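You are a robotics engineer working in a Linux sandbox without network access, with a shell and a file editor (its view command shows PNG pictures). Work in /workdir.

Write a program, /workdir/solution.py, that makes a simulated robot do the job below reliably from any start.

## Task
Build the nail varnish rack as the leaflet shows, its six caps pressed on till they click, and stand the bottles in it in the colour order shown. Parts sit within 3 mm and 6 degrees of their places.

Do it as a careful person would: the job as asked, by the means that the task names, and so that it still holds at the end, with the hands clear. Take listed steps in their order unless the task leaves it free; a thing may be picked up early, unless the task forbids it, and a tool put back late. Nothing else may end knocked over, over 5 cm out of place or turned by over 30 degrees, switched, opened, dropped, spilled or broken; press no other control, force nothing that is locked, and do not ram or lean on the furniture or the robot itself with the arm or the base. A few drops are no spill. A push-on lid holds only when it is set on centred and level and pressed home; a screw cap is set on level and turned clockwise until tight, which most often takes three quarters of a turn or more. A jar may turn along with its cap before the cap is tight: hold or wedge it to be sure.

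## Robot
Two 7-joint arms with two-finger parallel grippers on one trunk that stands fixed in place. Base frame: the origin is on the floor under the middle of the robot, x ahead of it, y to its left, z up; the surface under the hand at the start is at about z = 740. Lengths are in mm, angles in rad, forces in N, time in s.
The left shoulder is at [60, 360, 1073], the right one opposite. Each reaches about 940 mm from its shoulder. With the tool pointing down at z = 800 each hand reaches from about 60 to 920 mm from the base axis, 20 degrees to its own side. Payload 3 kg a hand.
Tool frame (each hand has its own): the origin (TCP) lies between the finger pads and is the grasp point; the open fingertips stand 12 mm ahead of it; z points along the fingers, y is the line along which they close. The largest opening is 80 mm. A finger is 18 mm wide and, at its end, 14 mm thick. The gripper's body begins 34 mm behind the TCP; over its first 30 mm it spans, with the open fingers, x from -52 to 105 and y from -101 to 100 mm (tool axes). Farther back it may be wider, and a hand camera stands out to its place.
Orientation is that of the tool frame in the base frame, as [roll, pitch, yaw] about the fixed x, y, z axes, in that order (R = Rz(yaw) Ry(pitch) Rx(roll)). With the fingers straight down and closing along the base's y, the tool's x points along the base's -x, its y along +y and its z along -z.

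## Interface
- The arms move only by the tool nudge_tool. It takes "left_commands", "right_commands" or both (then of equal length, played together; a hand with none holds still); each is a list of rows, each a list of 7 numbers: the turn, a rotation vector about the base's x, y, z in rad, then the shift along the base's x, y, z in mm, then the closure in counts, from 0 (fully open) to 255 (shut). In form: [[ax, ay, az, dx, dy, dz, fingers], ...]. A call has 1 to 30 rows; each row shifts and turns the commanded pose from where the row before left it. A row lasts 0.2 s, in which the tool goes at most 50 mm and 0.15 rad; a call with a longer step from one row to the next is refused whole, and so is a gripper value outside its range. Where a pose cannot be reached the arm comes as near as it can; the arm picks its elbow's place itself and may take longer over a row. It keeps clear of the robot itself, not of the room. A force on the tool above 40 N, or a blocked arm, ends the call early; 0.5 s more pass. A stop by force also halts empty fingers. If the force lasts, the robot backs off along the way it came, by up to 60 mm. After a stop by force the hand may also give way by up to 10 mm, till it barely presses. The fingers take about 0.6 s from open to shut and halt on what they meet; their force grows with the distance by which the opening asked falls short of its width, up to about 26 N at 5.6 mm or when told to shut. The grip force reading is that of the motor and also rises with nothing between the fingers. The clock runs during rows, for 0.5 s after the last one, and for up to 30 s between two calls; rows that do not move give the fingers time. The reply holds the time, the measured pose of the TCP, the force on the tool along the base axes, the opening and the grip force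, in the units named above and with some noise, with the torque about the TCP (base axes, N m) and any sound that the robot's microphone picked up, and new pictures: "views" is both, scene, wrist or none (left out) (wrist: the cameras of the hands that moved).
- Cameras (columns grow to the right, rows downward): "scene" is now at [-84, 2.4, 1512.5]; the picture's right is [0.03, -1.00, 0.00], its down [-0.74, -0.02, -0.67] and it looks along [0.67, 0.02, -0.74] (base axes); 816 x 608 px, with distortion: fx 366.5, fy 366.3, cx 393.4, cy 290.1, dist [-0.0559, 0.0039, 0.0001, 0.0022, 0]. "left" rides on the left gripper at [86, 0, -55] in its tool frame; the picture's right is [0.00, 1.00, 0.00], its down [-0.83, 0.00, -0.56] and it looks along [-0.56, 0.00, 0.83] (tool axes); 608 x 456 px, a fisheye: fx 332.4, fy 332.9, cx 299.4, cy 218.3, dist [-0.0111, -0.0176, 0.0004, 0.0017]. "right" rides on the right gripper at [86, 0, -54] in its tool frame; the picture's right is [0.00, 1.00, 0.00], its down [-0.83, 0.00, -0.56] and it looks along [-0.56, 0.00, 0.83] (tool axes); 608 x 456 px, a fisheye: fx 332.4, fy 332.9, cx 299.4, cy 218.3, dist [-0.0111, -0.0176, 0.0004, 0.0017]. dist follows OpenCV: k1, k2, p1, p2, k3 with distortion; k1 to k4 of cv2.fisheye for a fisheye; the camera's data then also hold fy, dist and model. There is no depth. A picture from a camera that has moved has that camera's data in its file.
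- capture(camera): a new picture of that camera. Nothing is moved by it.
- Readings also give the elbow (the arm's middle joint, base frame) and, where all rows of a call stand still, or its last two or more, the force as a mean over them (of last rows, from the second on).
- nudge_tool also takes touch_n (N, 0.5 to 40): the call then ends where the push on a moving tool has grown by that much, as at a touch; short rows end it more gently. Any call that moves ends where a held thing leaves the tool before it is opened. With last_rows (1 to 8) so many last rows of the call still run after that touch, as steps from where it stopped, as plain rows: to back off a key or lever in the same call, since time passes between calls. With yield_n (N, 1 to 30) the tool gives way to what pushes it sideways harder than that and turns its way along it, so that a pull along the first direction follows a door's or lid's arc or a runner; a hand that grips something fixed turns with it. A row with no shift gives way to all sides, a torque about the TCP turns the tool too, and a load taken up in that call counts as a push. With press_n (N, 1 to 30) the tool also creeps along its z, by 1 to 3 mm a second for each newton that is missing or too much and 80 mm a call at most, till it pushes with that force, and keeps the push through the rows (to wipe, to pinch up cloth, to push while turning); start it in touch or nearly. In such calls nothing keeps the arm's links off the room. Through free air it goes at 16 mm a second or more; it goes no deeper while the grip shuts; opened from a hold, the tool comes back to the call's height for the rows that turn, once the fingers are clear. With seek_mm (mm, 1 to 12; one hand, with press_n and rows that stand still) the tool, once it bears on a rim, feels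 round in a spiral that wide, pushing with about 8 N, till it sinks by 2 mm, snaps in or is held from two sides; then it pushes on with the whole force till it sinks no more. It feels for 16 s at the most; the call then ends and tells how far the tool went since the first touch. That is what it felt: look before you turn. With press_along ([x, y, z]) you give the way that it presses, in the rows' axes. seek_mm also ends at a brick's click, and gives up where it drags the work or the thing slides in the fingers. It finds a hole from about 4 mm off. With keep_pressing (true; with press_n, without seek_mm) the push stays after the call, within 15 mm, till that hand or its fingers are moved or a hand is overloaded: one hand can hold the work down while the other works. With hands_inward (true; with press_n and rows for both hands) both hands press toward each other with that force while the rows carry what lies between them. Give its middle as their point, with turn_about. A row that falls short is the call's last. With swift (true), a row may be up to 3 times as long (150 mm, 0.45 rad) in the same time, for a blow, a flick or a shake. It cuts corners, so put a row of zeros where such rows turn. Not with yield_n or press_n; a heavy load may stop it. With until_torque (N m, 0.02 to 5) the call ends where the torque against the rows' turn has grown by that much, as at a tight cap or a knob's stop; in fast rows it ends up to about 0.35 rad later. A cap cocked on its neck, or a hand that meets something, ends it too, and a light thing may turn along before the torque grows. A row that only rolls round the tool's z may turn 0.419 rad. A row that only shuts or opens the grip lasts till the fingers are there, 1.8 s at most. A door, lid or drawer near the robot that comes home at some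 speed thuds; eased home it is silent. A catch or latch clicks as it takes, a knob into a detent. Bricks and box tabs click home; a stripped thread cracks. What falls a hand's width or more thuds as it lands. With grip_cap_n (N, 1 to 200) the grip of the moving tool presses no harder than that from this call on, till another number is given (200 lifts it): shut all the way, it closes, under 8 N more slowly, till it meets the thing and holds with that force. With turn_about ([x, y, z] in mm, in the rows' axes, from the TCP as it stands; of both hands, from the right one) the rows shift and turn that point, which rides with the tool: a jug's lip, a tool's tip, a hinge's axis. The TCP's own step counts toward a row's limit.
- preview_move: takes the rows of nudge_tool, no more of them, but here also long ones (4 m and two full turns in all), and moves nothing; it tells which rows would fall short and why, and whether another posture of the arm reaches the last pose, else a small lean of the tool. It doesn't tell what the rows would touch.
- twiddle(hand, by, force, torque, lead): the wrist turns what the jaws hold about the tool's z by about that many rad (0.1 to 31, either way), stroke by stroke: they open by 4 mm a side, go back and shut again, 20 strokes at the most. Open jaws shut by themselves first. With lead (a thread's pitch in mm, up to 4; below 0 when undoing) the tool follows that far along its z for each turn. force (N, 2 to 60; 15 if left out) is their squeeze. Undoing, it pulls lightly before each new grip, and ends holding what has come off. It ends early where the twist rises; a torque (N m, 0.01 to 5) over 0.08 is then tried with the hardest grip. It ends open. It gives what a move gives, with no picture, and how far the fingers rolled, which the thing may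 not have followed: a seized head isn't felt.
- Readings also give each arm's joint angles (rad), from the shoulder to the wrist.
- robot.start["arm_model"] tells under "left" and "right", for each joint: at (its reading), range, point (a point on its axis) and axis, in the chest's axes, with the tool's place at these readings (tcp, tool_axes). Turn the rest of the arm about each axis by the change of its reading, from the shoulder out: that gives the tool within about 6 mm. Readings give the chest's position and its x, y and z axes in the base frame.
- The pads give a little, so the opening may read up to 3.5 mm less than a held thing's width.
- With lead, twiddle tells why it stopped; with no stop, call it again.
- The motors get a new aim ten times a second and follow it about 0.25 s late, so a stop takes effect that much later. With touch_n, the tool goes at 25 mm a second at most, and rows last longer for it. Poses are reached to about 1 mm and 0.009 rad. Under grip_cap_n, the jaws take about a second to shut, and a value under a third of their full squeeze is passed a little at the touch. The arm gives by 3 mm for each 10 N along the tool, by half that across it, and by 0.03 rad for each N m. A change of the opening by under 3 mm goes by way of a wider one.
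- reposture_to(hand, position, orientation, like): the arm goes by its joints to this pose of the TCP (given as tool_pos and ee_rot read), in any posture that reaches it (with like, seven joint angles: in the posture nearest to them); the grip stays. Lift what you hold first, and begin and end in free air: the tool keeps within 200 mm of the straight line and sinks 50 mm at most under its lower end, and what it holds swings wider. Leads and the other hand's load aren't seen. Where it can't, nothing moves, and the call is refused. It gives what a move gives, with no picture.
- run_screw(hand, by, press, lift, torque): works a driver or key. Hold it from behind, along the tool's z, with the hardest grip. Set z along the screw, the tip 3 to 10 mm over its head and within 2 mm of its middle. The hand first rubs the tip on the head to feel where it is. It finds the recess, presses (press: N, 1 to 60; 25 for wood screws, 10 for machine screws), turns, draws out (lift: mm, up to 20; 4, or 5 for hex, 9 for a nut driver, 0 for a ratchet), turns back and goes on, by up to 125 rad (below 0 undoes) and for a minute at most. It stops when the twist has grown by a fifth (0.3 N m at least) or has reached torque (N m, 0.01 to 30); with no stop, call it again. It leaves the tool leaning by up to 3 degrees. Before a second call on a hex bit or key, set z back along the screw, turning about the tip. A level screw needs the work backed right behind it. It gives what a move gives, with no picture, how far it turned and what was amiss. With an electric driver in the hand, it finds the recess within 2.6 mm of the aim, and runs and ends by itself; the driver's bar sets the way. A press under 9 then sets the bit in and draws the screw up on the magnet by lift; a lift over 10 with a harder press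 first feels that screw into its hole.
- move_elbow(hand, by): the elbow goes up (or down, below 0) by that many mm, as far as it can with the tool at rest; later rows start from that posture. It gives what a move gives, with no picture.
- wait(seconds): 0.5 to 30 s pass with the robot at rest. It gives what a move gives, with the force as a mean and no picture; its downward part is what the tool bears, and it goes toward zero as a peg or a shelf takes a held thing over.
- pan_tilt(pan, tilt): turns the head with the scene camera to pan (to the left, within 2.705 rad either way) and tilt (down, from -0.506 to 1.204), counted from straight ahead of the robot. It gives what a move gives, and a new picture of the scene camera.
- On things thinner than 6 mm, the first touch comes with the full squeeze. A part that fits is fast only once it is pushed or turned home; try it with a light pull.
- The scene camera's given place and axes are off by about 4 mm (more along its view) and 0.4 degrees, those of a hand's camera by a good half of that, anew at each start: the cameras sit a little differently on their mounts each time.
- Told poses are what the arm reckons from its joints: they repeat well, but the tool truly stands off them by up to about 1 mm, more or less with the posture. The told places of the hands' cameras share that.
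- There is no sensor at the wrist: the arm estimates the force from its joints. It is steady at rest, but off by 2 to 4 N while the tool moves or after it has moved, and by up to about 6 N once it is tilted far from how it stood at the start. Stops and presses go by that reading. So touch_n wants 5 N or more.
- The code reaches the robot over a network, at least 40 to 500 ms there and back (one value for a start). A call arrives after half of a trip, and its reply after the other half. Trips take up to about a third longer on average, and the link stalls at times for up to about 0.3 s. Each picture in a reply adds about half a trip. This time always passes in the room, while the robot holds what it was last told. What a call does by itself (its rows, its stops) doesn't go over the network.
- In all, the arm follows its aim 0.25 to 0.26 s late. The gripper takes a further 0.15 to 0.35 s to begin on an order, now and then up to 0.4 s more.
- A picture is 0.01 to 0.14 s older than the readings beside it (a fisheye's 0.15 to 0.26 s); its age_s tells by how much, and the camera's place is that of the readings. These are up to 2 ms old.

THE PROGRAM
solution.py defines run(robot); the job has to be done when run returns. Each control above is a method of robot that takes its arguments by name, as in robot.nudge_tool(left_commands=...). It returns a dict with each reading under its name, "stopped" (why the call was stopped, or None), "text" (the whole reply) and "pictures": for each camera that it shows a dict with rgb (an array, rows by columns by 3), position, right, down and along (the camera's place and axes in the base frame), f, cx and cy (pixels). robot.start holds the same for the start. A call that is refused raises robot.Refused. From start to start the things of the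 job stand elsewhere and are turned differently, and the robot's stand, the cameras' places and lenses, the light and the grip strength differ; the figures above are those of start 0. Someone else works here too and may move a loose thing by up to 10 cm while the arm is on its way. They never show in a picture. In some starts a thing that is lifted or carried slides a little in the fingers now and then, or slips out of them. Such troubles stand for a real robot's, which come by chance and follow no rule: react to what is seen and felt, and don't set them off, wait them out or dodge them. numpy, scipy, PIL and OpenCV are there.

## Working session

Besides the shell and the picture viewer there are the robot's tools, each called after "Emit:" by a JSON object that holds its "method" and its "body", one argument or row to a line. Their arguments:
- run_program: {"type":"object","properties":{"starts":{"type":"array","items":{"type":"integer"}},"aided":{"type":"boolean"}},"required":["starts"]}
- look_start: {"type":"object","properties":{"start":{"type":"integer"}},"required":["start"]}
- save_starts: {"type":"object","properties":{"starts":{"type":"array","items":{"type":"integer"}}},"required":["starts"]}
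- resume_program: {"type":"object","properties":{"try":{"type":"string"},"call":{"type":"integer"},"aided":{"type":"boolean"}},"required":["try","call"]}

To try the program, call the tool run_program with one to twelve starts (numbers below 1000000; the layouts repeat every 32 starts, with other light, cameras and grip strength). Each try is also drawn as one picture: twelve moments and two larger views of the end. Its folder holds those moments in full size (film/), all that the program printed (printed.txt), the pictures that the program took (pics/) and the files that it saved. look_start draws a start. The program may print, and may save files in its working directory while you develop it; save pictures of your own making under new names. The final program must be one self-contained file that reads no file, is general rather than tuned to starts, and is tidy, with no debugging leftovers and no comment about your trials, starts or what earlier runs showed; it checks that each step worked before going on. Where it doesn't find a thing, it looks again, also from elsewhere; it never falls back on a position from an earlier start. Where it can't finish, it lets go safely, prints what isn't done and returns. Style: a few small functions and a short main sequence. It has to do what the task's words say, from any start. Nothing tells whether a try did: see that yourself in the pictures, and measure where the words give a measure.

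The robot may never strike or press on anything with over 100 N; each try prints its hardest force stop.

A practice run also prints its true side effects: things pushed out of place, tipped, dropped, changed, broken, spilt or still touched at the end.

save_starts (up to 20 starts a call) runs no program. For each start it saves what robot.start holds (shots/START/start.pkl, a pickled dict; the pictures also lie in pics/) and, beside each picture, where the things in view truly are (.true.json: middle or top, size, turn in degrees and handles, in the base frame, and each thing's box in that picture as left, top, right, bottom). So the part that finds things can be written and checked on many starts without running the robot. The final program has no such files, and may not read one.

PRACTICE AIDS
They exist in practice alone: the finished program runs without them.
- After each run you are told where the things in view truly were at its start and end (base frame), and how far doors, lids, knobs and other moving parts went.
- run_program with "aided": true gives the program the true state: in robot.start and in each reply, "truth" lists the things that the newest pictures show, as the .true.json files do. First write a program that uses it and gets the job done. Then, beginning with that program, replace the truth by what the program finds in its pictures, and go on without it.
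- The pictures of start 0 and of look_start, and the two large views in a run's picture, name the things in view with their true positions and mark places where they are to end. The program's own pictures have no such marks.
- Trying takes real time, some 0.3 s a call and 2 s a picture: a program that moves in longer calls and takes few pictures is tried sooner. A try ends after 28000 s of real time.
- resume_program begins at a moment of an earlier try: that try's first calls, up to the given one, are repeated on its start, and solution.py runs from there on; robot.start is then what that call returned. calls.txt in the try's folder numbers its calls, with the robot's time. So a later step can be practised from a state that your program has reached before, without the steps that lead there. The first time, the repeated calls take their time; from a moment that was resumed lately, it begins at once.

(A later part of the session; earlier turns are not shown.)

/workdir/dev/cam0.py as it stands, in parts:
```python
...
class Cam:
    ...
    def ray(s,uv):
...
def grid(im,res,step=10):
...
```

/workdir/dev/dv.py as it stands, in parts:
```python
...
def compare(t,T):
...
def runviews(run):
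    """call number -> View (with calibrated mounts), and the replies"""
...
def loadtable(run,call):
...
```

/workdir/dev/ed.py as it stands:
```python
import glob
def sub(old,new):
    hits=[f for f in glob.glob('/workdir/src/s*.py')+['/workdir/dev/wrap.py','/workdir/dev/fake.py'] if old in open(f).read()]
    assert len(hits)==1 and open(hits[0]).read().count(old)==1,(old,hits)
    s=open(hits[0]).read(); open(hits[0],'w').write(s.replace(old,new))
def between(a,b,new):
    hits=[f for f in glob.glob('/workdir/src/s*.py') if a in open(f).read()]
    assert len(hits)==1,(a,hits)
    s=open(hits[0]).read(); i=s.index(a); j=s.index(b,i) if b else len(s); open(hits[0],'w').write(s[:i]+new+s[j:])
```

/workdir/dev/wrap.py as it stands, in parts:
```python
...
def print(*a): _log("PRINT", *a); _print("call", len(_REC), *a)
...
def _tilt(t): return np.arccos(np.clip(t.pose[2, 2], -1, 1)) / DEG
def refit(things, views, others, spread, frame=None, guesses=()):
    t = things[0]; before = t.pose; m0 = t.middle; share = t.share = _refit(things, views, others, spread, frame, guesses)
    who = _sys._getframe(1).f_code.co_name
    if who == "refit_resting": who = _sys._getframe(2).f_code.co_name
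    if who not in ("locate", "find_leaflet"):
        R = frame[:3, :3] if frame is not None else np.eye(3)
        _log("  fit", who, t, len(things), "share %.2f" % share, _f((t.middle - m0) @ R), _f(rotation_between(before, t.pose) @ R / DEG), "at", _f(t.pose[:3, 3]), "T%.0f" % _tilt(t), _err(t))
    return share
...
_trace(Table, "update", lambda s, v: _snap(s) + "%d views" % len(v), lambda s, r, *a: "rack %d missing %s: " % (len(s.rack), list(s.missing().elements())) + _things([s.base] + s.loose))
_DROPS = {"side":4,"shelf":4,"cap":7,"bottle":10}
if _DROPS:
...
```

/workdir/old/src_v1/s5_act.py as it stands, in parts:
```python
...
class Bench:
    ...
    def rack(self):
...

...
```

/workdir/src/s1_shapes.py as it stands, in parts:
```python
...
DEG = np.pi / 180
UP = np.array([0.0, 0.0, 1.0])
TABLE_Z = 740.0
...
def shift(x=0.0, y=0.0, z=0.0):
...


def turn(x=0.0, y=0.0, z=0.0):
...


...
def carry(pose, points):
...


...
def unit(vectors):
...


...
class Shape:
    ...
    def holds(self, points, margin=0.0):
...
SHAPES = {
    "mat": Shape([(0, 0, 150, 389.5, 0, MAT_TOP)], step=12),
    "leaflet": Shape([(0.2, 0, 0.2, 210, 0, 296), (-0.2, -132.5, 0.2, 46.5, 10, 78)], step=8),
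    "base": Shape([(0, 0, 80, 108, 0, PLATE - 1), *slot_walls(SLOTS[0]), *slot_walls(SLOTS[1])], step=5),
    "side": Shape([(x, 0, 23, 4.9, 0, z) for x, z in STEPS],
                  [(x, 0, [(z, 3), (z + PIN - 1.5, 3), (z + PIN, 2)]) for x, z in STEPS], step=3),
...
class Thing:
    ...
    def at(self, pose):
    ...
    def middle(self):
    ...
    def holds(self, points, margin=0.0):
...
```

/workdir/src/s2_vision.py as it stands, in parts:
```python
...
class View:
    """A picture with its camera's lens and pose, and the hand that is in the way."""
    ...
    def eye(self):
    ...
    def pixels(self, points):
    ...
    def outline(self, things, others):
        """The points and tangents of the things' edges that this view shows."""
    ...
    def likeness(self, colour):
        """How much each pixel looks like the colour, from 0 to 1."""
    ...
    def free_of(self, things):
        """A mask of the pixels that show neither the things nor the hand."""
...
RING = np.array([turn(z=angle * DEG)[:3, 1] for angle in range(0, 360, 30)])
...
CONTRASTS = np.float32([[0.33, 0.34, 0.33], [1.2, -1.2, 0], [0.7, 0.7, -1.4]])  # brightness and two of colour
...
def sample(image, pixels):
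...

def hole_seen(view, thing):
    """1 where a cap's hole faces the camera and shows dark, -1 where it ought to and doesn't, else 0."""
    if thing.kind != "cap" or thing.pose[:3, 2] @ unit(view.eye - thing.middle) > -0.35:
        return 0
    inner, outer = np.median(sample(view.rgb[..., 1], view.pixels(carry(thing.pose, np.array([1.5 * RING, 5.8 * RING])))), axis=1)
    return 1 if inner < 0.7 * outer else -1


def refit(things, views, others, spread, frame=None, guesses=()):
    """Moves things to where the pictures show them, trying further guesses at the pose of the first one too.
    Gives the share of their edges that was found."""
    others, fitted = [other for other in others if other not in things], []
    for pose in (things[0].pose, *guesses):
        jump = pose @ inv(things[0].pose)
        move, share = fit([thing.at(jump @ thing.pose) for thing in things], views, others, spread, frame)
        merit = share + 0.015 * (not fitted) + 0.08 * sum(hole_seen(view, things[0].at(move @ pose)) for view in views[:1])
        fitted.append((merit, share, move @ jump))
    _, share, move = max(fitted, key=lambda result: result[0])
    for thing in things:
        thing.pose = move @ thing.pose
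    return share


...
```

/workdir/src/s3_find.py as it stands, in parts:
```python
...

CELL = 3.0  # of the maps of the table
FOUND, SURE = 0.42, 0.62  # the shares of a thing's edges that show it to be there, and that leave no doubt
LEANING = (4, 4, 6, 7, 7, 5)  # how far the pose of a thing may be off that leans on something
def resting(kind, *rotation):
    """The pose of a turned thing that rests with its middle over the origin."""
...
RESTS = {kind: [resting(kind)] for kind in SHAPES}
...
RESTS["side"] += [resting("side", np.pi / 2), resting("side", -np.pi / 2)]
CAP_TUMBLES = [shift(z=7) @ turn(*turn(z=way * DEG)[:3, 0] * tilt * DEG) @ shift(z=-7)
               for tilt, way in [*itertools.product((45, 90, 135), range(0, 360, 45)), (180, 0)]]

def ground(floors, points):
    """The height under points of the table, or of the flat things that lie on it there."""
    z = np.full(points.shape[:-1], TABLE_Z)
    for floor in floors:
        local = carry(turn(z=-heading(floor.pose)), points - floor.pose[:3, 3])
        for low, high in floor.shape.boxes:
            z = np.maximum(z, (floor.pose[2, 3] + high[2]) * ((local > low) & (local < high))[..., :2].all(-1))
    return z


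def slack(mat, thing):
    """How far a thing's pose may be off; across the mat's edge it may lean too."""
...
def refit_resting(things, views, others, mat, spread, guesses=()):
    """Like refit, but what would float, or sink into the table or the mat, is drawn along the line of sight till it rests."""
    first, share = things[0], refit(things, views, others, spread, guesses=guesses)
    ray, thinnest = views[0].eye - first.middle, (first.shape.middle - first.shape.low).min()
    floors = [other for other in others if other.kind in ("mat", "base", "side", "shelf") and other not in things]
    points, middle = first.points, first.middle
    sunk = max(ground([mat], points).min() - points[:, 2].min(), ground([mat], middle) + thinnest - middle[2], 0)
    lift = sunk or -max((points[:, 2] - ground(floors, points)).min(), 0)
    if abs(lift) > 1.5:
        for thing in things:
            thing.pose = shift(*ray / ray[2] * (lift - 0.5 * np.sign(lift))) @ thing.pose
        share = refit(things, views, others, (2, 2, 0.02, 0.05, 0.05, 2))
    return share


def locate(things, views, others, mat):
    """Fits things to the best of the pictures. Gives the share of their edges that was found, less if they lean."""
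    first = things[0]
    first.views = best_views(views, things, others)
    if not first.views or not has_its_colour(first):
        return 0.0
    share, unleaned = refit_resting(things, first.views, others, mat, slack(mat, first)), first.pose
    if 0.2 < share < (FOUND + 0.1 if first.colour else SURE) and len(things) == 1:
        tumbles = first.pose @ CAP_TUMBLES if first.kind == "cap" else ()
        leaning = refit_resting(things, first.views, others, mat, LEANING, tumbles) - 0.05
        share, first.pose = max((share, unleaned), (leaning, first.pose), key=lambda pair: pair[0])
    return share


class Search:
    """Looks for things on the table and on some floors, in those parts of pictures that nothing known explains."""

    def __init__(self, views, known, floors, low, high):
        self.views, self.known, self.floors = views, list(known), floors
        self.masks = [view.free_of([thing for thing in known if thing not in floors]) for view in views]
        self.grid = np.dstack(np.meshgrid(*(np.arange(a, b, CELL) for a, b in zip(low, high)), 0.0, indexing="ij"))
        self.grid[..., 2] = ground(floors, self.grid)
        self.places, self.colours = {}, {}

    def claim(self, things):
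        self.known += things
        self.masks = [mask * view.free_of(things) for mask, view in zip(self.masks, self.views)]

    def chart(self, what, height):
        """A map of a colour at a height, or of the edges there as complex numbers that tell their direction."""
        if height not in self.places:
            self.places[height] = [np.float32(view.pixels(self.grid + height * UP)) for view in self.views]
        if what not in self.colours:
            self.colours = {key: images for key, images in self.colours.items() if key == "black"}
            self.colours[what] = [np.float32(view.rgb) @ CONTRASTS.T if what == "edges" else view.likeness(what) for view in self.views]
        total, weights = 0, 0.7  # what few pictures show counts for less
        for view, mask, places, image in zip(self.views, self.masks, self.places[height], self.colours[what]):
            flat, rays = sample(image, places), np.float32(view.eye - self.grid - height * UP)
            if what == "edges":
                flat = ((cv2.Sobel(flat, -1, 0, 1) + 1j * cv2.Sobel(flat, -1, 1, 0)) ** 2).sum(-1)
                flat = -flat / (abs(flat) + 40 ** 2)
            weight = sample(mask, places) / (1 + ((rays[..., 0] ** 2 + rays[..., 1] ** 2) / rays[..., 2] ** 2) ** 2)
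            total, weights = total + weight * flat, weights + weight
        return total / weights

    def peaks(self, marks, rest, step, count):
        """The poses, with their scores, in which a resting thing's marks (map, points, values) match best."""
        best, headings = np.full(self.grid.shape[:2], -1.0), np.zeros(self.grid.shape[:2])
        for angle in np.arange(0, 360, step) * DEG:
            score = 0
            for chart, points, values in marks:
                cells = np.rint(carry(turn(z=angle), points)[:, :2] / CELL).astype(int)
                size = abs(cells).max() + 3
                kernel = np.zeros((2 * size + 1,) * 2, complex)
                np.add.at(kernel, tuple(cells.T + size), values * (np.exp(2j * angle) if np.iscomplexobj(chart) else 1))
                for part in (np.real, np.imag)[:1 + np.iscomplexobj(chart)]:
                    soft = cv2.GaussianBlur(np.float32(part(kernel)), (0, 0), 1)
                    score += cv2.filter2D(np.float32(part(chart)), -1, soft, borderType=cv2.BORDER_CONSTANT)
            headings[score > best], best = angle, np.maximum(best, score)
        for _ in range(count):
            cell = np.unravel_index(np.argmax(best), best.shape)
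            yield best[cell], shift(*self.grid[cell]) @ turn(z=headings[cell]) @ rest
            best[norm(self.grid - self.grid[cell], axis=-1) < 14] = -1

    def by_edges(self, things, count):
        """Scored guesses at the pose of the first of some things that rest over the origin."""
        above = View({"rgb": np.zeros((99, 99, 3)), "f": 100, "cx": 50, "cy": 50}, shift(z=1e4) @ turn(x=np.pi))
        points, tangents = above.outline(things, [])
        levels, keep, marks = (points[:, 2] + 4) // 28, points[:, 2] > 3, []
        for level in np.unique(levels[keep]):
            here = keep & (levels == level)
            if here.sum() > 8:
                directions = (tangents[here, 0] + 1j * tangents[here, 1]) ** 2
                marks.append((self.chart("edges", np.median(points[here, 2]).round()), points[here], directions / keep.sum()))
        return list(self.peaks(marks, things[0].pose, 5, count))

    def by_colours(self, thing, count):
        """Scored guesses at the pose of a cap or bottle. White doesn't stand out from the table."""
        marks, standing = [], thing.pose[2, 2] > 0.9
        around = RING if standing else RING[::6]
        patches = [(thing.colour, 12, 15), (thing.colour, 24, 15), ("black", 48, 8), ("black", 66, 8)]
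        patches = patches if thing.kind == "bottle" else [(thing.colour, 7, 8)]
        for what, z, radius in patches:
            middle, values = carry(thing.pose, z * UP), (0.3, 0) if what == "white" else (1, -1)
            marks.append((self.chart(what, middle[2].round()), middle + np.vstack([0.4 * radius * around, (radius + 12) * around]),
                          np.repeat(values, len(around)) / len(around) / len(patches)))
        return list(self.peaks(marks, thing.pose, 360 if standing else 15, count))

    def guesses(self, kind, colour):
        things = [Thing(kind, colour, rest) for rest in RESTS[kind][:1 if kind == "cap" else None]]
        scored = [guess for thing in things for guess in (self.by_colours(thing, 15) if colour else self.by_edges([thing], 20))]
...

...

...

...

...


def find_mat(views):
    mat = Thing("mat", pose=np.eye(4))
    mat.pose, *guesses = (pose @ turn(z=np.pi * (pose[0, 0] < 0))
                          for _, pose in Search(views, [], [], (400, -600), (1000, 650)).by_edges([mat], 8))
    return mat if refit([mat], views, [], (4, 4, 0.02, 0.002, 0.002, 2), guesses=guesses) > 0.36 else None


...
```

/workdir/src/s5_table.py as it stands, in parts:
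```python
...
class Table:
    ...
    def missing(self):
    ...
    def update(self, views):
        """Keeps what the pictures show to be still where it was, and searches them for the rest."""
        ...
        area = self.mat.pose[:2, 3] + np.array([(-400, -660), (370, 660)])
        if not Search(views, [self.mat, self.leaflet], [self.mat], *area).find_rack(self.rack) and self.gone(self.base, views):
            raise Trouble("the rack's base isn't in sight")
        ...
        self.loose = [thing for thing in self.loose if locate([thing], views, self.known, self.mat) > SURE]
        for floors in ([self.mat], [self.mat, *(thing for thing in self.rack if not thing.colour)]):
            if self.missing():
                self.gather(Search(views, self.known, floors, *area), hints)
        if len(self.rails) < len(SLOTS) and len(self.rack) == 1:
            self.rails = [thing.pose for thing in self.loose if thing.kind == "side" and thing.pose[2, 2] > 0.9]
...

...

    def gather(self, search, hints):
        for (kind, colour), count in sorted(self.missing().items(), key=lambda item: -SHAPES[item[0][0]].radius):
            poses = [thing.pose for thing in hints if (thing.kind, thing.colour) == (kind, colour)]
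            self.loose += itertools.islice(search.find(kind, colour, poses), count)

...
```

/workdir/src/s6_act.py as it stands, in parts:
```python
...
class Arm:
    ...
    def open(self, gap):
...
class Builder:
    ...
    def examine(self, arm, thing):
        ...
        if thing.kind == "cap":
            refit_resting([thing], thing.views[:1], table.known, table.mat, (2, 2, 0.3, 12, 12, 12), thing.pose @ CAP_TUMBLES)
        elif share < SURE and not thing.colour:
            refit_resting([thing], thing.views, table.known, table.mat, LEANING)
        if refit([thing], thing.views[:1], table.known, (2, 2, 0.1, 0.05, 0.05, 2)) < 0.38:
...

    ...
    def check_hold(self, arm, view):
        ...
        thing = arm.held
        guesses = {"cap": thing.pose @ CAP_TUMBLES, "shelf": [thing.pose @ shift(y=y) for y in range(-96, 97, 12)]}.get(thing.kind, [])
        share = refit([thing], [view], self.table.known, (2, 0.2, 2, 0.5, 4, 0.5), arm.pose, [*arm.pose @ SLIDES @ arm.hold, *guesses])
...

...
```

View /workdir/pics/a.png

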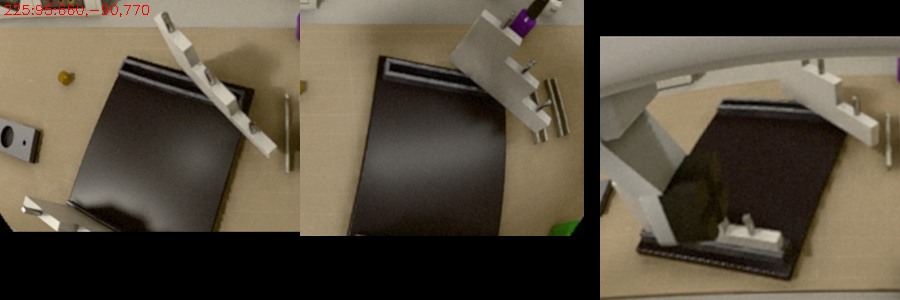

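```bash
cd /workdir && cat > dev/space.py <<'E'
# offline test of the search in space
exec(open('/workdir/dev/dv.py').read())
CASES=[('021_start224',197,'shelf'),('021_start224',240,'shelf'),('021_start226',207,'shelf'),('021_start226',249,'shelf'),('021_start226',836,'shelf'),
('021_start227',287,'shelf'),('021_start227',330,'shelf'),('021_start231',296,'shelf'),('021_start231',339,'shelf'),('021_start234',247,'shelf'),('021_start234',290,'shelf'),
('021_start235',741,'white'),('021_start235',784,'white'),('021_start225',95,'side'),('021_start225',292,'side'),('021_start231',129,'side'),('021_start230',127,'side')]
def load(run,n):
    V,R=runviews(run)
    k=[int(l.split()[2]) for l in open(f'runs/{run}/log.txt') if l.startswith(f'{n} update')][0]
    views=[v for m,v in V.items() if m<=n and v.hand][-k:]
    T={(q['name'],tuple(q['centre'])):q for r in R[max(0,n-26):n+1] for q in (lambda x:x['things'] if isinstance(x,dict) else x)(r.get('truth') or [])}
    t=loadtable(run,n); t.rails=[0,0]
    return t,views,list(T.values())
if __name__=='__main__':
  for i,(run,n,what) in list(enumerate(CASES))[int(os.environ.get("O",0))::int(os.environ.get("S",1))]:
    if sys.argv[1:] and str(i) not in sys.argv[1:]: continue
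    t,views,T=load(run,n); t0=time.time(); before=[x.middle for x in t.loose]
    try: t.update(views)
    except Trouble as e: print(i,run,n,e); continue
    print(i,run[-3:],n,len(views),'%.0fs'%(time.time()-t0),'rack',len(t.rack),'missing',[c or k for k,c in t.missing().elements()],' '.join('%s %.2f %s T%.0f %s;'%(x.colour or x.kind,x.share,x.middle.round(),_tilt(x),compare(x,T)) for x in t.loose if '!!' in compare(x,T) or min(norm(before-x.middle,axis=1))>8),flush=True)
E
cat dev/p.sh; python3 - <<'E'
exec(open('dev/ed.py').read())
between('class Search:','def find_mat(views):','''class Search:
    """Looks for things that rest on the table or the mat, in those parts of pictures that nothing known explains."""

    def __init__(self, views, known, mat, low, high):
        self.views, self.known, self.mat = views, list(known), mat
        self.masks = [self.unexplained(view) for view in views]
        self.grid = np.dstack(np.meshgrid(*(np.arange(a, b, CELL) for a, b in zip(low, high)), 0.0, indexing="ij"))
        self.grid[..., 2] = ground([mat] if mat else [], self.grid)
        self.places, self.colours = {}, {}

    def unexplained(self, view):
        return view.free_of([thing for thing in self.known if thing is not self.mat])

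    def claim(self, things):
        self.known += things
        self.masks = [mask * view.free_of(things) for mask, view in zip(self.masks, self.views)]

    def chart(self, what, height):
        """A map of a colour at a height, or of the edges there as complex numbers that tell their direction."""
        if height not in self.places:
            self.places[height] = [np.float32(view.pixels(self.grid + height * UP)) for view in self.views]
        if what not in self.colours:
            self.colours = {key: images for key, images in self.colours.items() if key == "black"}
            self.colours[what] = [np.float32(view.rgb) @ CONTRASTS.T if what == "edges" else view.likeness(what) for view in self.views]
        total, weights = 0, 0.7  # what few pictures show counts for less
        for view, mask, places, image in zip(self.views, self.masks, self.places[height], self.colours[what]):
            flat, rays = sample(image, places), np.float32(view.eye - self.grid - height * UP)
            if what == "edges":
                flat = ((cv2.Sobel(flat, -1, 0, 1) + 1j * cv2.Sobel(flat, -1, 1, 0)) ** 2).sum(-1)
                flat = -flat / (abs(flat) + 40 ** 2)
            weight = sample(mask, places) / (1 + ((rays[..., 0] ** 2 + rays[..., 1] ** 2) / rays[..., 2] ** 2) ** 2)
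            total, weights = total + weight * flat, weights + weight
        return total / weights

    def peaks(self, marks, rest, step, count):
        """The poses, with their scores, in which a resting thing's marks (map, points, values) match best."""
        best, headings = np.full(self.grid.shape[:2], -1.0), np.zeros(self.grid.shape[:2])
        for angle in np.arange(0, 360, step) * DEG:
            score = 0
            for chart, points, values in marks:
                cells = np.rint(carry(turn(z=angle), points)[:, :2] / CELL).astype(int)
                size = abs(cells).max() + 3
                kernel = np.zeros((2 * size + 1,) * 2, complex)
                np.add.at(kernel, tuple(cells.T + size), values * (np.exp(2j * angle) if np.iscomplexobj(chart) else 1))
                for part in (np.real, np.imag)[:1 + np.iscomplexobj(chart)]:
                    soft = cv2.GaussianBlur(np.float32(part(kernel)), (0, 0), 1)
                    score += cv2.filter2D(np.float32(part(chart)), -1, soft, borderType=cv2.BORDER_CONSTANT)
            headings[score > best], best = angle, np.maximum(best, score)
        for _ in range(count):
            cell = np.unravel_index(np.argmax(best), best.shape)
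            yield best[cell], shift(*self.grid[cell]) @ turn(z=headings[cell]) @ rest
            best[norm(self.grid - self.grid[cell], axis=-1) < 14] = -1

    def by_edges(self, things, count):
        """Scored guesses at the pose of the first of some things that rest over the origin."""
        points, tangents = ABOVE.outline(things, [])
        levels, keep, marks = (points[:, 2] + 4) // 28, points[:, 2] > 3, []
        for level in np.unique(levels[keep]):
            here = keep & (levels == level)
            if here.sum() > 8:
                marks.append((self.chart("edges", np.median(points[here, 2]).round()), points[here], directions(tangents[here]) / keep.sum()))
        return list(self.peaks(marks, things[0].pose, 5, count))

    def by_colours(self, thing, count):
        """Scored guesses at the pose of a cap or bottle."""
        marks = [(self.chart(what, points[0, 2].round()), points, values) for what, points, values in patches(thing)]
        return list(self.peaks(marks, thing.pose, 360 if thing.pose[2, 2] > 0.9 else 15, count))

    def scored(self, kind, colour):
        things = [Thing(kind, colour, rest) for rest in RESTS[kind][:1 if kind in TUMBLES else None]]
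        return [guess for thing in things for guess in (self.by_colours(thing, 15) if colour else self.by_edges([thing], 20))]

    def guesses(self, kind, colour):
        yield from (pose for score, pose in sorted(self.scored(kind, colour), key=lambda guess: -guess[0]) if score > 0.12)

    def taken(self, thing):
        return any(other.holds(thing.middle, 5 if other.colour or other.kind == thing.kind else -3) for other in self.known)

    def candidates(self, kind, colour, hints, least):
        """Things fitted to the pictures. The worse one fits, the more other guesses are tried before it is believed.
        A cap is so small that its colour tells more than its edges."""
        shares, (least, sure) = {}, (0.35, 0.35) if kind == "cap" else (least, SURE)
        for tried, pose in enumerate(itertools.chain(hints, self.guesses(kind, colour), [None] * 40)):
            thing = Thing(kind, colour, pose)
            if pose is not None and not self.taken(thing):
                shares[thing] = locate([thing], self.views, self.known, self.mat)
            for thing in sorted(shares, key=shares.get, reverse=True):
                if shares[thing] > least + (sure - least) * 0.9 ** tried:
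                    del shares[thing]
                    yield thing

    def find(self, kind, colour, hints, least):
        for thing in self.candidates(kind, colour, hints, least):
            if not self.taken(thing):
                self.claim([thing])
                yield thing

    def find_rack(self, rack):
        """Moves the base, with what is built on it, to where it is seen; tells whether it is."""
        guesses = [pose for _, pose in self.by_edges([part.at(part.seat) for part in rack], 4)]
        base, *_ = moved = [part.at(part.pose) for part in rack]
        refit(moved, self.views, self.known, (3, 3, 3, 1, 1, 4), guesses=guesses)
        if len(rack) == 1:
            base.pose = base.pose @ turn(z=np.pi * (base.pose[:3, 0] @ rack[0].pose[:3, 0] < 0))
        seen = locate(moved, self.views, self.known, self.mat) > FOUND
        for part in rack if seen else []:
            part.pose = base.pose @ part.seat
        return seen


class SpaceSearch(Search):
    """Looks for things that have fallen onto or against others, by a random search in stacks of maps."""

    def __init__(self, *arguments):
        super().__init__(*arguments)
        self.grid[..., 2], self.stacks, self.random = TABLE_Z, {}, np.random.default_rng(0)

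    def unexplained(self, view):
        """Of the parts that may lie under something, only the edges are left out."""
        parts = [thing for thing in self.known if thing.kind in FLOORS]
        mask = view.free_of([thing for thing in self.known if thing not in parts])
        for pixel in np.int32(view.pixels(view.outline(parts, self.known)[0]).round()).tolist():
            cv2.circle(mask, pixel, 3, 0, -1)
        return mask

    def stack(self, what):
        if what not in self.stacks:
            self.stacks[what] = np.dstack([self.places.clear() or self.chart(what, height) for height in np.arange(0, 140, VOXEL[2])])
        return self.stacks[what]

    def match(self, marks, turns, places):
        score = 0
        for what, points, values in marks:
            stack = self.stack(what)
            cells = np.int32((points @ turns.transpose(0, 2, 1) + (places - self.grid[0, 0])[:, None]) / VOXEL + 0.5)
            seen = stack.take(np.ravel_multi_index(cells.T, stack.shape, "clip").T)
            score += (seen * (directions(values @ turns.transpose(0, 2, 1)).conj() / len(points) if what == "edges" else values)).real.sum(1)
        return score

    def climb(self, thing, seeds=60000, climbers=150):
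        """Scored guesses at the pose of a thing that leans out of one of its ways of resting."""
        marks = patches(thing) if thing.colour else [("edges", *(part[::3] for part in ABOVE.outline([thing], [])))]
        (what, points, values), random = marks[0], self.random
        stack, anchors = self.stack(what), random.integers(len(points) // (2 if thing.colour else 1), size=seeds)
        odds = np.float64(abs(stack).ravel()) ** 4 + 1e-12
        cells = np.unravel_index(random.choice(stack.size, seeds, p=odds / odds.sum()), stack.shape)
        yaws = random.uniform(0, 2 * np.pi, seeds)
        if what == "edges":
            yaws = yaws // np.pi * np.pi + np.angle(stack[cells] * directions(values[anchors]).conj()) / 2
        turns = (Rotation.from_rotvec(random.normal(0, (0.3, 0.3, 0.03), (seeds, 3))) * Rotation.from_rotvec(yaws[:, None] * UP)).as_matrix()
        places = self.grid[0, 0] + np.transpose(cells) * VOXEL - (turns @ points[anchors, :, None])[..., 0]
        best = np.argsort(self.match(marks, turns, places))[-climbers:]
        for size in np.geomspace(2, 0.3, 16):
            steps = size * random.standard_normal((climbers, 40, 6)) * (random.random((climbers, 40, 6)) < np.linspace(0, 0.8, 40)[:, None])
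            turns, places, steps = np.repeat(turns[best], 40, 0), np.repeat(places[best], 40, 0), steps.reshape(-1, 6)
            turns, places = turns @ Rotation.from_rotvec(0.07 * steps[:, 3:]).as_matrix(), places + 6 * (turns @ steps[:, :3, None])[..., 0]
            scores = self.match(marks, turns, places)
            best = scores.reshape(-1, 40).argmax(1) + 40 * np.arange(climbers)
        for _ in range(5):
            index, pose = np.argmax(scores), np.eye(4)
            pose[:3] = np.c_[turns[index], places[index]]
            yield scores[index], pose @ thing.pose
            scores[norm(places - places[index], axis=1) + 40 * norm(turns - turns[index], axis=(1, 2)) < 25] = -1

    def scored(self, kind, colour):
        return [guess for rest in RESTS[kind] for guess in self.climb(Thing(kind, colour, rest))]


''')
sub('''CELL = 3.0  # of the maps of the table
''','''CELL, VOXEL = 3.0, np.array([3.0, 3.0, 5.0])  # of the maps of the table, and of stacks of them
ABOVE = View({"rgb": np.zeros((99, 99, 3)), "f": 100, "cx": 50, "cy": 50}, shift(z=1e4) @ turn(x=np.pi))
FLOORS = ("mat", "base", "side", "shelf")  # what other things can rest on
''')
between('CAP_TUMBLES = [','def ground','''RESTS["shelf"] += [resting("shelf", 0, angle * DEG) for angle in (180, 90, -90)]
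TUMBLES = {  # moves after which a thing looks much the same
    "cap": [shift(z=7) @ turn(*turn(z=way * DEG)[:3, 0] * tilt * DEG) @ shift(z=-7)
            for tilt, way in [*itertools.product((45, 90, 135), range(0, 360, 45)), (180, 0)]],
    "shelf": [RESTS["shelf"][1]]}


''')
sub('''other.kind in ("mat", "base", "side", "shelf") and''','''other.kind in FLOORS and''')
sub('''tumbles = first.pose @ CAP_TUMBLES if first.kind == "cap" else ()''','''tumbles = [first.pose @ tumble for tumble in TUMBLES.get(first.kind, ())]''')
sub('''(2, 2, 0.3, 12, 12, 12), thing.pose @ CAP_TUMBLES)''','''(2, 2, 0.3, 12, 12, 12), thing.pose @ TUMBLES["cap"])''')
sub('''{"cap": thing.pose @ CAP_TUMBLES,''','''{"cap": thing.pose @ TUMBLES["cap"],''')
sub('''class Search:
''','''def directions(tangents):
    """Tangents as complex numbers that are the same for both ways along an edge."""
    return (tangents[..., 0] + 1j * tangents[..., 1]) ** 2


def patches(thing):
    """The colours of a resting cap or bottle, with points in and around them and their values. White doesn't stand out from the table."""
    around = RING if abs(thing.pose[2, 2]) > 0.9 else RING[::6]
    spots = [(thing.colour, 12, 15), (thing.colour, 24, 15), ("black", 48, 8), ("black", 66, 8)]
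    spots = spots[::-1 if thing.colour == "white" else 1] if thing.kind == "bottle" else [(thing.colour, 7, 8)]
    return [(what, carry(thing.pose, z * UP) + np.vstack([0.4 * radius * around, (radius + 12) * around]),
             np.repeat((0.3, 0) if what == "white" else (1, -1), len(around)) / len(around) / len(spots)) for what, z, radius in spots]


class Search:
''')
sub('Search(views, [], [], (400','Search(views, [], None, (400')
sub('Search(views, [self.mat, self.leaflet], [self.mat], *area)','Search(views, [self.mat, self.leaflet], self.mat, *area)')
sub('''        for floors in ([self.mat], [self.mat, *(thing for thing in self.rack if not thing.colour)]):
            if self.missing():
                self.gather(Search(views, self.known, floors, *area), hints)
''','''        for method, least in ((Search, 0.52), (SpaceSearch, 0.5), (Search, FOUND), (SpaceSearch, FOUND))[0 if self.room else 2:]:
            if self.missing():
                self.gather(method(views, self.known, self.mat, *area), hints, least)
''')
sub('def gather(self, search, hints):','def gather(self, search, hints, least):')
sub('search.find(kind, colour, poses)','search.find(kind, colour, poses, least)')
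sub('''def refit(things, views, others, spread, frame=None, guesses=()):
    """Moves''','''def refit(things, views, others, spread, frame=None, guesses=()):
    """Moves''') if 0 else 0
sub('''        merit = share + 0.015''','''        share *= 0.8 if things[0].kind == "shelf" and pose[2, 2] < -0.5 else 1  # its bare underside fits the top too
        merit = share + 0.015''')
sub('''    if abs(lift) > 1.5:
        for thing in things:
            thing.pose = shift(*ray / ray[2] * (lift - 0.5 * np.sign(lift))) @ thing.pose
        share = refit(things, views, others, (2, 2, 0.02, 0.05, 0.05, 2))
    return share
''','''    if abs(lift) < 1.5:
        return share
    poses = [thing.pose for thing in things]
    for thing in things:
        thing.pose = shift(*ray / ray[2] * (lift - 0.5 * np.sign(lift))) @ thing.pose
    rested = refit(things, views, others, (2, 2, 0.02, 0.05, 0.05, 2))
    if sunk or rested > share - 0.1:
        return rested
    for thing, pose in zip(things, poses):  # it is held up by something unknown
        thing.pose = pose
    return share - 0.1
''')
sub('_DROPS = {"side":4,"shelf":4,"cap":7,"bottle":10}','_DROPS = None')
E
cat >> dev/wrap.py <<'E'
_locate = locate
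def locate(things, *a):
    things[0].share = _locate(things, *a); return things[0].share
E
(O=0 S=2 timeout 570 python3 dev/space.py 0 2 5 7 9 11 13 15 16 4 6 14 > /tmp/o0 2>&1 & O=1 S=2 timeout 570 python3 dev/space.py 0 2 5 7 9 11 13 15 16 > /tmp/o1 2>&1; wait; cat /tmp/o0 /tmp/o1)
```

```text
O=0 S=2 python3 "$@" > /tmp/o0.txt 2>&1 & O=1 S=2 python3 "$@" > /tmp/o1.txt 2>&1; wait; cat /tmp/o0.txt /tmp/o1.txt
0 224 197 8 45s rack 4 missing [] shelf 0.64 [689.  95. 806.] T26 [ 0.8 -0.1  0. ] yaw+0.3 tilt+1;
2 226 207 8 38s rack 4 missing [] shelf 0.63 [626.  58. 800.] T32 [-0.1 -1.2  1.1] yaw+9.5 tilt+1;
4 226 836 20 97s rack 5 missing [] shelf 0.71 [606.  99. 783.] T24 [ 0.1 -1.   0.1] yaw-5.1 tilt+1;
6 227 330 20 115s rack 3 missing ['shelf'] 
14 225 292 20 193s rack 1 missing ['side'] 
16 230 127 8 18s rack 2 missing [] 
5 227 287 8 62s rack 3 missing ['shelf'] 
7 231 296 8 113s rack 3 missing ['shelf', 'gold'] 
9 234 247 8 171s rack 5 missing ['gold', 'teal'] blue 0.78 [ 887. -109.  779.] T0 [ 3.9 -1.7  0.5] tilt+0 !!!!; purple 0.54 [ 674. -220.  785.] T0 [ 3.2 -3.2  0.8] tilt+0 !!!!; shelf 0.47 [601.  79. 764.] T36 [ 2.1 -0.2 -0.4] yaw+0.1 tilt+1;
11 235 741 8 54s rack 20 missing [] white 0.54 [ 672. -238.  764.] T105 [ 1.3 -0.5 -3.1] tilt+8 !!!!;
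13 225 95 8 19s rack 2 missing [] 
15 231 129 8 131s rack 1 missing ['side'] 
```

```bash
cd /workdir && sed -i 's/t=loadtable(run,n); t.rails=\[0,0\]/t=loadtable(run,n-1); t.rails=[0,0]/' dev/space.py && cat > dev/space2.py <<'E'
__name__='x'; exec(open('/workdir/dev/space.py').read())
ims=[]
for i in list(map(int,sys.argv[1:]))[int(os.environ.get("O",0))::int(os.environ.get("S",1))]:
    run,n,what=CASES[i]; t,views,T=load(run,n); kind,colour=(what,'') if what in SHAPES else ('cap' if what=='gold' else 'bottle',what)
    t.loose=[x for x in t.loose if '!!' not in compare(x,T) or (x.colour or x.kind)!=what]
    print(i,run,n,'truth',[(q['centre'],q['tilt'],q['yaw']) for q in T if what in q['name'] and min(norm(q['centre']-x.middle) for x in t.known)>6])
    area=t.mat.pose[:2,3]+np.array([(-400,-660),(370,660)]); t0=time.time()
    s=SpaceSearch(views,t.known,t.mat,*area); s.stack('edges' if not colour else colour); t1=time.time(); G=sorted(s.scored(kind,colour),key=lambda g:-g[0]); print(' stack %.0f climb %.0f'%(t1-t0,time.time()-t1))
    for sc,p in G[:int(os.environ.get('N',6))]:
        x=Thing(kind,colour,p); m=x.middle.round(); tl=_tilt(x); tk=s.taken(x); sh=locate([x],views,t.known,t.mat)
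        print('  %.2f %s T%.0f %s -> %.2f %s T%.0f views %d'%(sc,m,tl,'taken'*tk,sh,x.middle.round(),_tilt(x),len(x.views)))
E
bash dev/p.sh dev/space2.py 5 7 14 15 13 9
```

```text
5 021_start227 287 truth [([495.0, 66.0, 792.0], 147, -49.0)]
 stack 9 climb 13
  0.48 [ 515. -267.  733.] T78  -> 0.07 [ 511. -256.  763.] T74 views 3
  0.48 [ 516. -228.  729.] T84  -> 0.10 [ 491. -219.  765.] T87 views 3
  0.48 [ 519. -253.  708.] T91  -> 0.14 [ 492. -235.  774.] T91 views 3
  0.48 [ 519. -273.  698.] T90  -> 0.09 [ 495. -249.  773.] T82 views 3
  0.48 [ 518. -287.  717.] T90  -> 0.20 [ 505. -307.  769.] T101 views 3
  0.47 [ 516. -228.  721.] T88  -> 0.11 [ 491. -218.  765.] T88 views 3
14 021_start225 292 truth [([650.0, -136.0, 763.0], 98, 174.0)]
 stack 19 climb 8
  0.60 [ 651. -136.  766.] T97  -> 0.41 [ 650. -137.  763.] T97 views 4
  0.51 [609. 564. 710.] T2  -> 0.14 [606. 496. 794.] T2 views 4
  0.51 [611. 564. 706.] T2  -> 0.16 [608. 496. 794.] T2 views 4
  0.50 [ 700. -379.  725.] T1  -> 0.00 [ 700. -379.  725.] T1 views 0
  0.50 [586. 565. 714.] T1  -> 0.15 [592. 498. 792.] T1 views 4
  0.50 [580. 564. 714.] T5  -> 0.16 [588. 503. 797.] T5 views 4
13 021_start225 95 truth [([710.0, -158.0, 821.0], 0, -44.0)]
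 stack 7 climb 8
  0.46 [ 663. -470.  716.] T1  -> 0.00 [ 663. -470.  716.] T1 views 1
  0.45 [ 669. -471.  695.] T3  -> 0.00 [ 669. -471.  695.] T3 views 1
  0.45 [ 640. -472.  712.] T4  -> 0.00 [ 640. -472.  712.] T4 views 1
  0.44 [ 651. -472.  713.] T2  -> 0.00 [ 651. -472.  713.] T2 views 1
  0.43 [ 645. -472.  743.] T5  -> 0.00 [ 645. -472.  743.] T5 views 2
  0.24 [219. -36. 816.] T90  -> 0.00 [219. -36. 816.] T90 views 2
7 021_start231 296 truth [([411.0, 166.0, 754.0], 174, 70.0)]
 stack 9 climb 12
  0.56 [410. 163. 759.] T170  -> 0.37 [411. 166. 755.] T177 views 3
  0.56 [410. 164. 761.] T173  -> 0.36 [411. 166. 755.] T177 views 3
  0.46 [515. 269. 727.] T86  -> 0.13 [488. 257. 768.] T85 views 3
  0.46 [516. 231. 715.] T90  -> 0.22 [502. 229. 763.] T90 views 4
  0.46 [483. 262. 808.] T118  -> 0.15 [508. 270. 776.] T118 views 3
  0.46 [515. 268. 728.] T95  -> 0.25 [508. 261. 766.] T101 views 3
15 021_start231 129 truth [([609.0, 105.0, 808.0], 0, -87.0)]
 stack 8 climb 8
  0.46 [609. 121. 803.] T18  -> 0.29 [611. 120. 803.] T18 views 4
  0.46 [ 671. -321.  715.] T6  -> 0.20 [ 590. -322.  801.] T8 views 1
  0.46 [469. 263. 833.] T27  -> 0.15 [492. 271. 802.] T27 views 3
  0.45 [608. 104. 752.] T2  -> 0.00 [608. 104. 752.] T2 views 3
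  0.45 [609. 118. 804.] T15  -> 0.28 [610. 115. 805.] T15 views 4
  0.26 [ 207. -133.  842.] T74  -> 0.00 [ 207. -133.  842.] T74 views 0
9 021_start234 247 truth [([599.0, 79.0, 764.0], 35, -88.0)]
 stack 8 climb 12
  0.52 [603.  80. 760.] T145  -> 0.44 [601.  79. 765.] T36 views 4
  0.50 [602.  78. 763.] T143  -> 0.43 [601.  79. 765.] T36 views 4
  0.50 [596.  78. 768.] T159  -> 0.48 [601.  79. 764.] T36 views 4
  0.50 [600.  79. 764.] T27  -> 0.44 [601.  79. 765.] T36 views 4
  0.49 [599.  80. 765.] T27  -> 0.44 [601.  79. 765.] T36 views 4
  0.49 [696.  16. 814.] T158 taken -> 0.00 [696.  16. 814.] T158 views 0
```

```bash
cd /workdir && python3 - <<'E'
exec(open('dev/ed.py').read())
sub('''            self.stacks[what] = np.dstack([self.places.clear() or self.chart(what, height) for height in np.arange(0, 140, VOXEL[2])])
''','''            stack = np.dstack([self.places.clear() or self.chart(what, height) for height in np.arange(0, 150, VOXEL[2])])
            self.stacks[what] = np.pad(stack[1:-1, 1:-1, 1:-1], 1)
''')
sub('self.stacks, self.random = TABLE_Z, {}','self.stacks, self.random = TABLE_Z - VOXEL[2], {}')
sub('''        score = 0
        for what, points, values in marks:
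            stack = self.stack(what)
''','''        score = 0.3 * (turns[:, 2, 2] - 1)
        for what, points, values in marks:
            stack = self.stack(what)
''')
sub('''random.normal(0, (0.3, 0.3, 0.03), (seeds, 3))''','''random.laplace(0, (0.2, 0.2, 0.02), (seeds, 3))''')
sub('''    return share - 0.1
''','''    return share
''')
sub('''        share *= 0.8 if things[0].kind == "shelf" and pose[2, 2] < -0.5 else 1  # its bare underside fits the top too
        merit = share + 0.015 * (not fitted) + 0.08 * sum(hole_seen(view, things[0].at(move @ pose)) for view in views[:1])
''','''        merit = share + 0.015 * (not fitted) + sum(likelier(view, things[0].at(move @ pose)) for view in views[:1])
''')
between('def hole_seen(view, thing):','def refit(','''def likelier(view, thing):
    """What speaks for or against a pose besides the share of edges: a shelf's bare underside fits its top as well,
    and a cap's hole shows dark where it faces the camera."""
    if thing.kind != "cap" or thing.pose[:3, 2] @ unit(view.eye - thing.middle) > -0.35:
        return -0.12 * (thing.kind == "shelf" and thing.pose[2, 2] < -0.5)
    inner, outer = np.median(sample(view.rgb[..., 1], view.pixels(carry(thing.pose, np.array([1.5 * RING, 5.8 * RING])))), axis=1)
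    return 0.08 if inner < 0.7 * outer else -0.08


''')
between('''    share, unleaned = refit_resting''','''        share, first.pose = max''','''    share = refit_resting(things, first.views, others, mat, slack(mat, first), () if first.colour else tumbles(first))
    if 0.2 < share < (FOUND + 0.1 if first.colour else SURE) and len(things) == 1:
        unleaned, leaning = first.pose, refit_resting(things, first.views, others, mat, LEANING, tumbles(first)) - 0.05
''')
sub('''def ground(floors, points):''','''def tumbles(thing):
    return [thing.pose @ tumble for tumble in TUMBLES.get(thing.kind, ())]


def ground(floors, points):''')
sub('''12, 12, 12), thing.pose @ TUMBLES["cap"])''','''12, 12, 12), tumbles(thing))''')
sub('''{"cap": thing.pose @ TUMBLES["cap"],''','''{"cap": tumbles(thing),''')
sub('''table.known, table.mat, LEANING)''','''table.known, table.mat, LEANING, tumbles(thing))''')
E
N=4 bash dev/p.sh dev/space2.py 5 7 14 15 13 9 6 16
```

```text
5 021_start227 287 truth [([495.0, 66.0, 792.0], 147, -49.0)]
 stack 8 climb 11
  0.43 [ 506. -256.  762.] T116  -> 0.06 [ 514. -258.  768.] T118 views 3
  0.42 [ 502. -235.  767.] T63  -> 0.07 [ 512. -235.  771.] T118 views 3
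  0.42 [ 503. -285.  767.] T116  -> 0.11 [ 514. -282.  768.] T118 views 3
  0.41 [ 502. -205.  767.] T64  -> 0.12 [ 511. -204.  773.] T62 views 3
14 021_start225 292 truth [([650.0, -136.0, 763.0], 98, 174.0)]
 stack 19 climb 8
  0.60 [ 651. -135.  767.] T90  -> 0.37 [ 651. -137.  762.] T99 views 4
  0.46 [534. -56. 799.] T12  -> 0.00 [534. -56. 799.] T12 views 4
  0.45 [560. -64. 795.] T9 taken -> 0.00 [560. -64. 795.] T9 views 4
  0.44 [533. -59. 798.] T12  -> 0.00 [533. -59. 798.] T12 views 4
13 021_start225 95 truth [([710.0, -158.0, 821.0], 0, -44.0)]
 stack 8 climb 8
  0.42 [ 667. -470.  799.] T1  -> 0.13 [ 669. -472.  797.] T3 views 3
  0.42 [ 697. -469.  798.] T3  -> 0.18 [ 698. -472.  799.] T3 views 3
  0.40 [ 648. -469.  798.] T3  -> 0.20 [ 653. -473.  797.] T2 views 3
  0.40 [ 703. -469.  797.] T3  -> 0.27 [ 700. -472.  796.] T2 views 3
6 021_start227 330 truth [([495.0, 66.0, 792.0], 147, -49.0)]
 stack 19 climb 11
  0.41 [492.  65. 794.] T162  -> 0.45 [495.  65. 789.] T152 views 4
  0.41 [492.  66. 791.] T160  -> 0.51 [495.  65. 789.] T152 views 4
  0.39 [388. 262. 745.] T179 taken -> 0.66 [385. 269. 746.] T1 views 4
  0.38 [388. 263. 746.] T178 taken -> 0.66 [385. 269. 747.] T2 views 4
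7 021_start231 296 truth [([411.0, 166.0, 754.0], 174, 70.0)]
 stack 8 climb 10
  0.56 [410. 162. 759.] T173  -> 0.47 [411. 166. 755.] T177 views 3
  0.56 [410. 164. 761.] T176  -> 0.46 [411. 166. 755.] T177 views 3
  0.46 [406. 159. 771.] T167  -> 0.20 [407. 160. 771.] T13 views 3
  0.44 [403. 147. 760.] T169  -> 0.13 [403. 147. 759.] T11 views 3
15 021_start231 129 truth [([609.0, 105.0, 808.0], 0, -87.0)]
 stack 8 climb 8
  0.50 [611. 106. 808.] T2  -> 0.64 [608. 105. 808.] T1 views 4
  0.45 [609. 117. 805.] T15  -> 0.29 [610. 115. 805.] T15 views 4
  0.42 [467. 235. 838.] T27  -> 0.18 [499. 244. 790.] T27 views 3
  0.41 [481. 227. 811.] T27  -> 0.19 [497. 229. 794.] T27 views 3
9 021_start234 247 truth [([599.0, 79.0, 764.0], 35, -88.0)]
 stack 8 climb 12
  0.50 [596.  82. 769.] T156  -> 0.48 [601.  79. 764.] T36 views 4
  0.49 [694.  27. 820.] T167 taken -> 0.00 [694.  27. 820.] T167 views 0
  0.49 [596.  82. 759.] T179  -> 0.52 [602.  78. 762.] T34 views 4
  0.48 [596.  79. 768.] T160  -> 0.47 [601.  79. 764.] T36 views 4
16 021_start230 127 truth [([718.0, -133.0, 763.0], 82, -90.0)]
 stack 7 climb 8
  0.51 [ 721. -134.  763.] T85  -> 0.58 [ 720. -134.  764.] T81 views 4
  0.42 [ 652. -369.  797.] T2  -> 0.16 [ 655. -372.  796.] T4 views 3
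  0.42 [ 482. -210.  813.] T27  -> 0.15 [ 491. -219.  791.] T27 views 3
  0.42 [ 477. -164.  821.] T27  -> 0.19 [ 492. -171.  790.] T27 views 3
```

```bash
cd /workdir && python3 - <<'E'
exec(open('dev/ed.py').read())
sub('''        for pixel in np.int32(view.pixels(view.outline(parts, self.known)[0]).round()).tolist():
            cv2.circle(mask, pixel, 3, 0, -1)
        return mask
''','''        points, tangents = view.outline(parts, self.known)
        return cv2.polylines(mask, list(np.int32(view.pixels(np.stack([points - 6 * tangents, points + 6 * tangents], 1)).round())), False, 0, 7)
''')
E
(O=0 S=2 python3 dev/space.py > /tmp/o0 2>&1 & O=1 S=2 python3 dev/space.py > /tmp/o1 2>&1; wait; cat /tmp/o0 /tmp/o1 | sort -n)
```

```text
Still running in the background as job /tmp/bash_jobs.1000/6eee8fbc2aaf (pid 9072).
```

```bash
cat /tmp/o0 /tmp/o1 | sort -n; ps aux --sort=-%cpu | head -4 | cut -c1-150; free -g
```

```text
0 224 197 8 95s rack 4 missing [] shelf 0.64 [689.  95. 806.] T25 [ 0.8 -0.2  0.1] yaw+0.2 tilt+0;
1 224 240 20 202s rack 4 missing [] shelf 0.51 [688.  95. 807.] T25 [ 0.5 -0.5  0.6] yaw+0.5 tilt+0;
2 226 207 8 78s rack 4 missing [] shelf 0.63 [626.  58. 800.] T32 [-0.1 -1.2  1.1] yaw+9.5 tilt+1;
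3 226 249 20 201s rack 4 missing [] shelf 0.53 [625.  58. 799.] T31 [-1.1 -0.6  0. ] yaw+8.9 tilt-0;
4 226 836 20 178s rack 5 missing [] shelf 0.71 [606.  99. 783.] T24 [ 0.1 -1.   0.1] yaw-5.1 tilt+1;
5 227 287 8 156s rack 3 missing ['shelf'] 
6 227 330 20 268s rack 3 missing [] shelf 0.51 [494.  65. 790.] T151 [-0.7 -1.4 -1.8] yaw+6.8 tilt+4;
7 231 296 8 194s rack 3 missing [] gold 0.36 [ 242. -397.  749.] T101 at [ 242. -397.  749.]; shelf 0.47 [274. 313. 842.] T73 [-130.5   47.8   96.1] yaw+41.5 tilt+73 !!!!;
8 231 339 20 357s rack 3 missing ['gold'] shelf 0.56 [411. 165. 755.] T176 [ 0.4 -0.9  0.6] yaw+0.2 tilt+2;
9 234 247 8 243s rack 5 missing ['teal'] blue 0.78 [ 887. -109.  779.] T0 [ 3.9 -1.7  0.5] tilt+0 !!!!; purple 0.54 [ 674. -220.  785.] T0 [ 3.2 -3.2  0.8] tilt+0 !!!!; shelf 0.54 [601.  79. 764.] T34 [ 1.7 -0.2  0.1] yaw-0.2 tilt-1; gold 0.35 [ 793. -335.  756.] T59 at [ 793. -335.  756.];
11 235 741 8 49s rack 20 missing [] white 0.53 [ 672. -237.  767.] T98 [ 0.7 -0.5 -0.2] tilt+1;
USER       PID %CPU %MEM    VSZ   RSS TTY      STAT START   TIME COMMAND
root      3946  0.8  0.0      0     0 ?        I    Dec23   4:12 [kdamond.0]
               total        used        free      shared  buff/cache   available
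Mem:               3           3           0           0           0           0
Swap:              0           0           0
```

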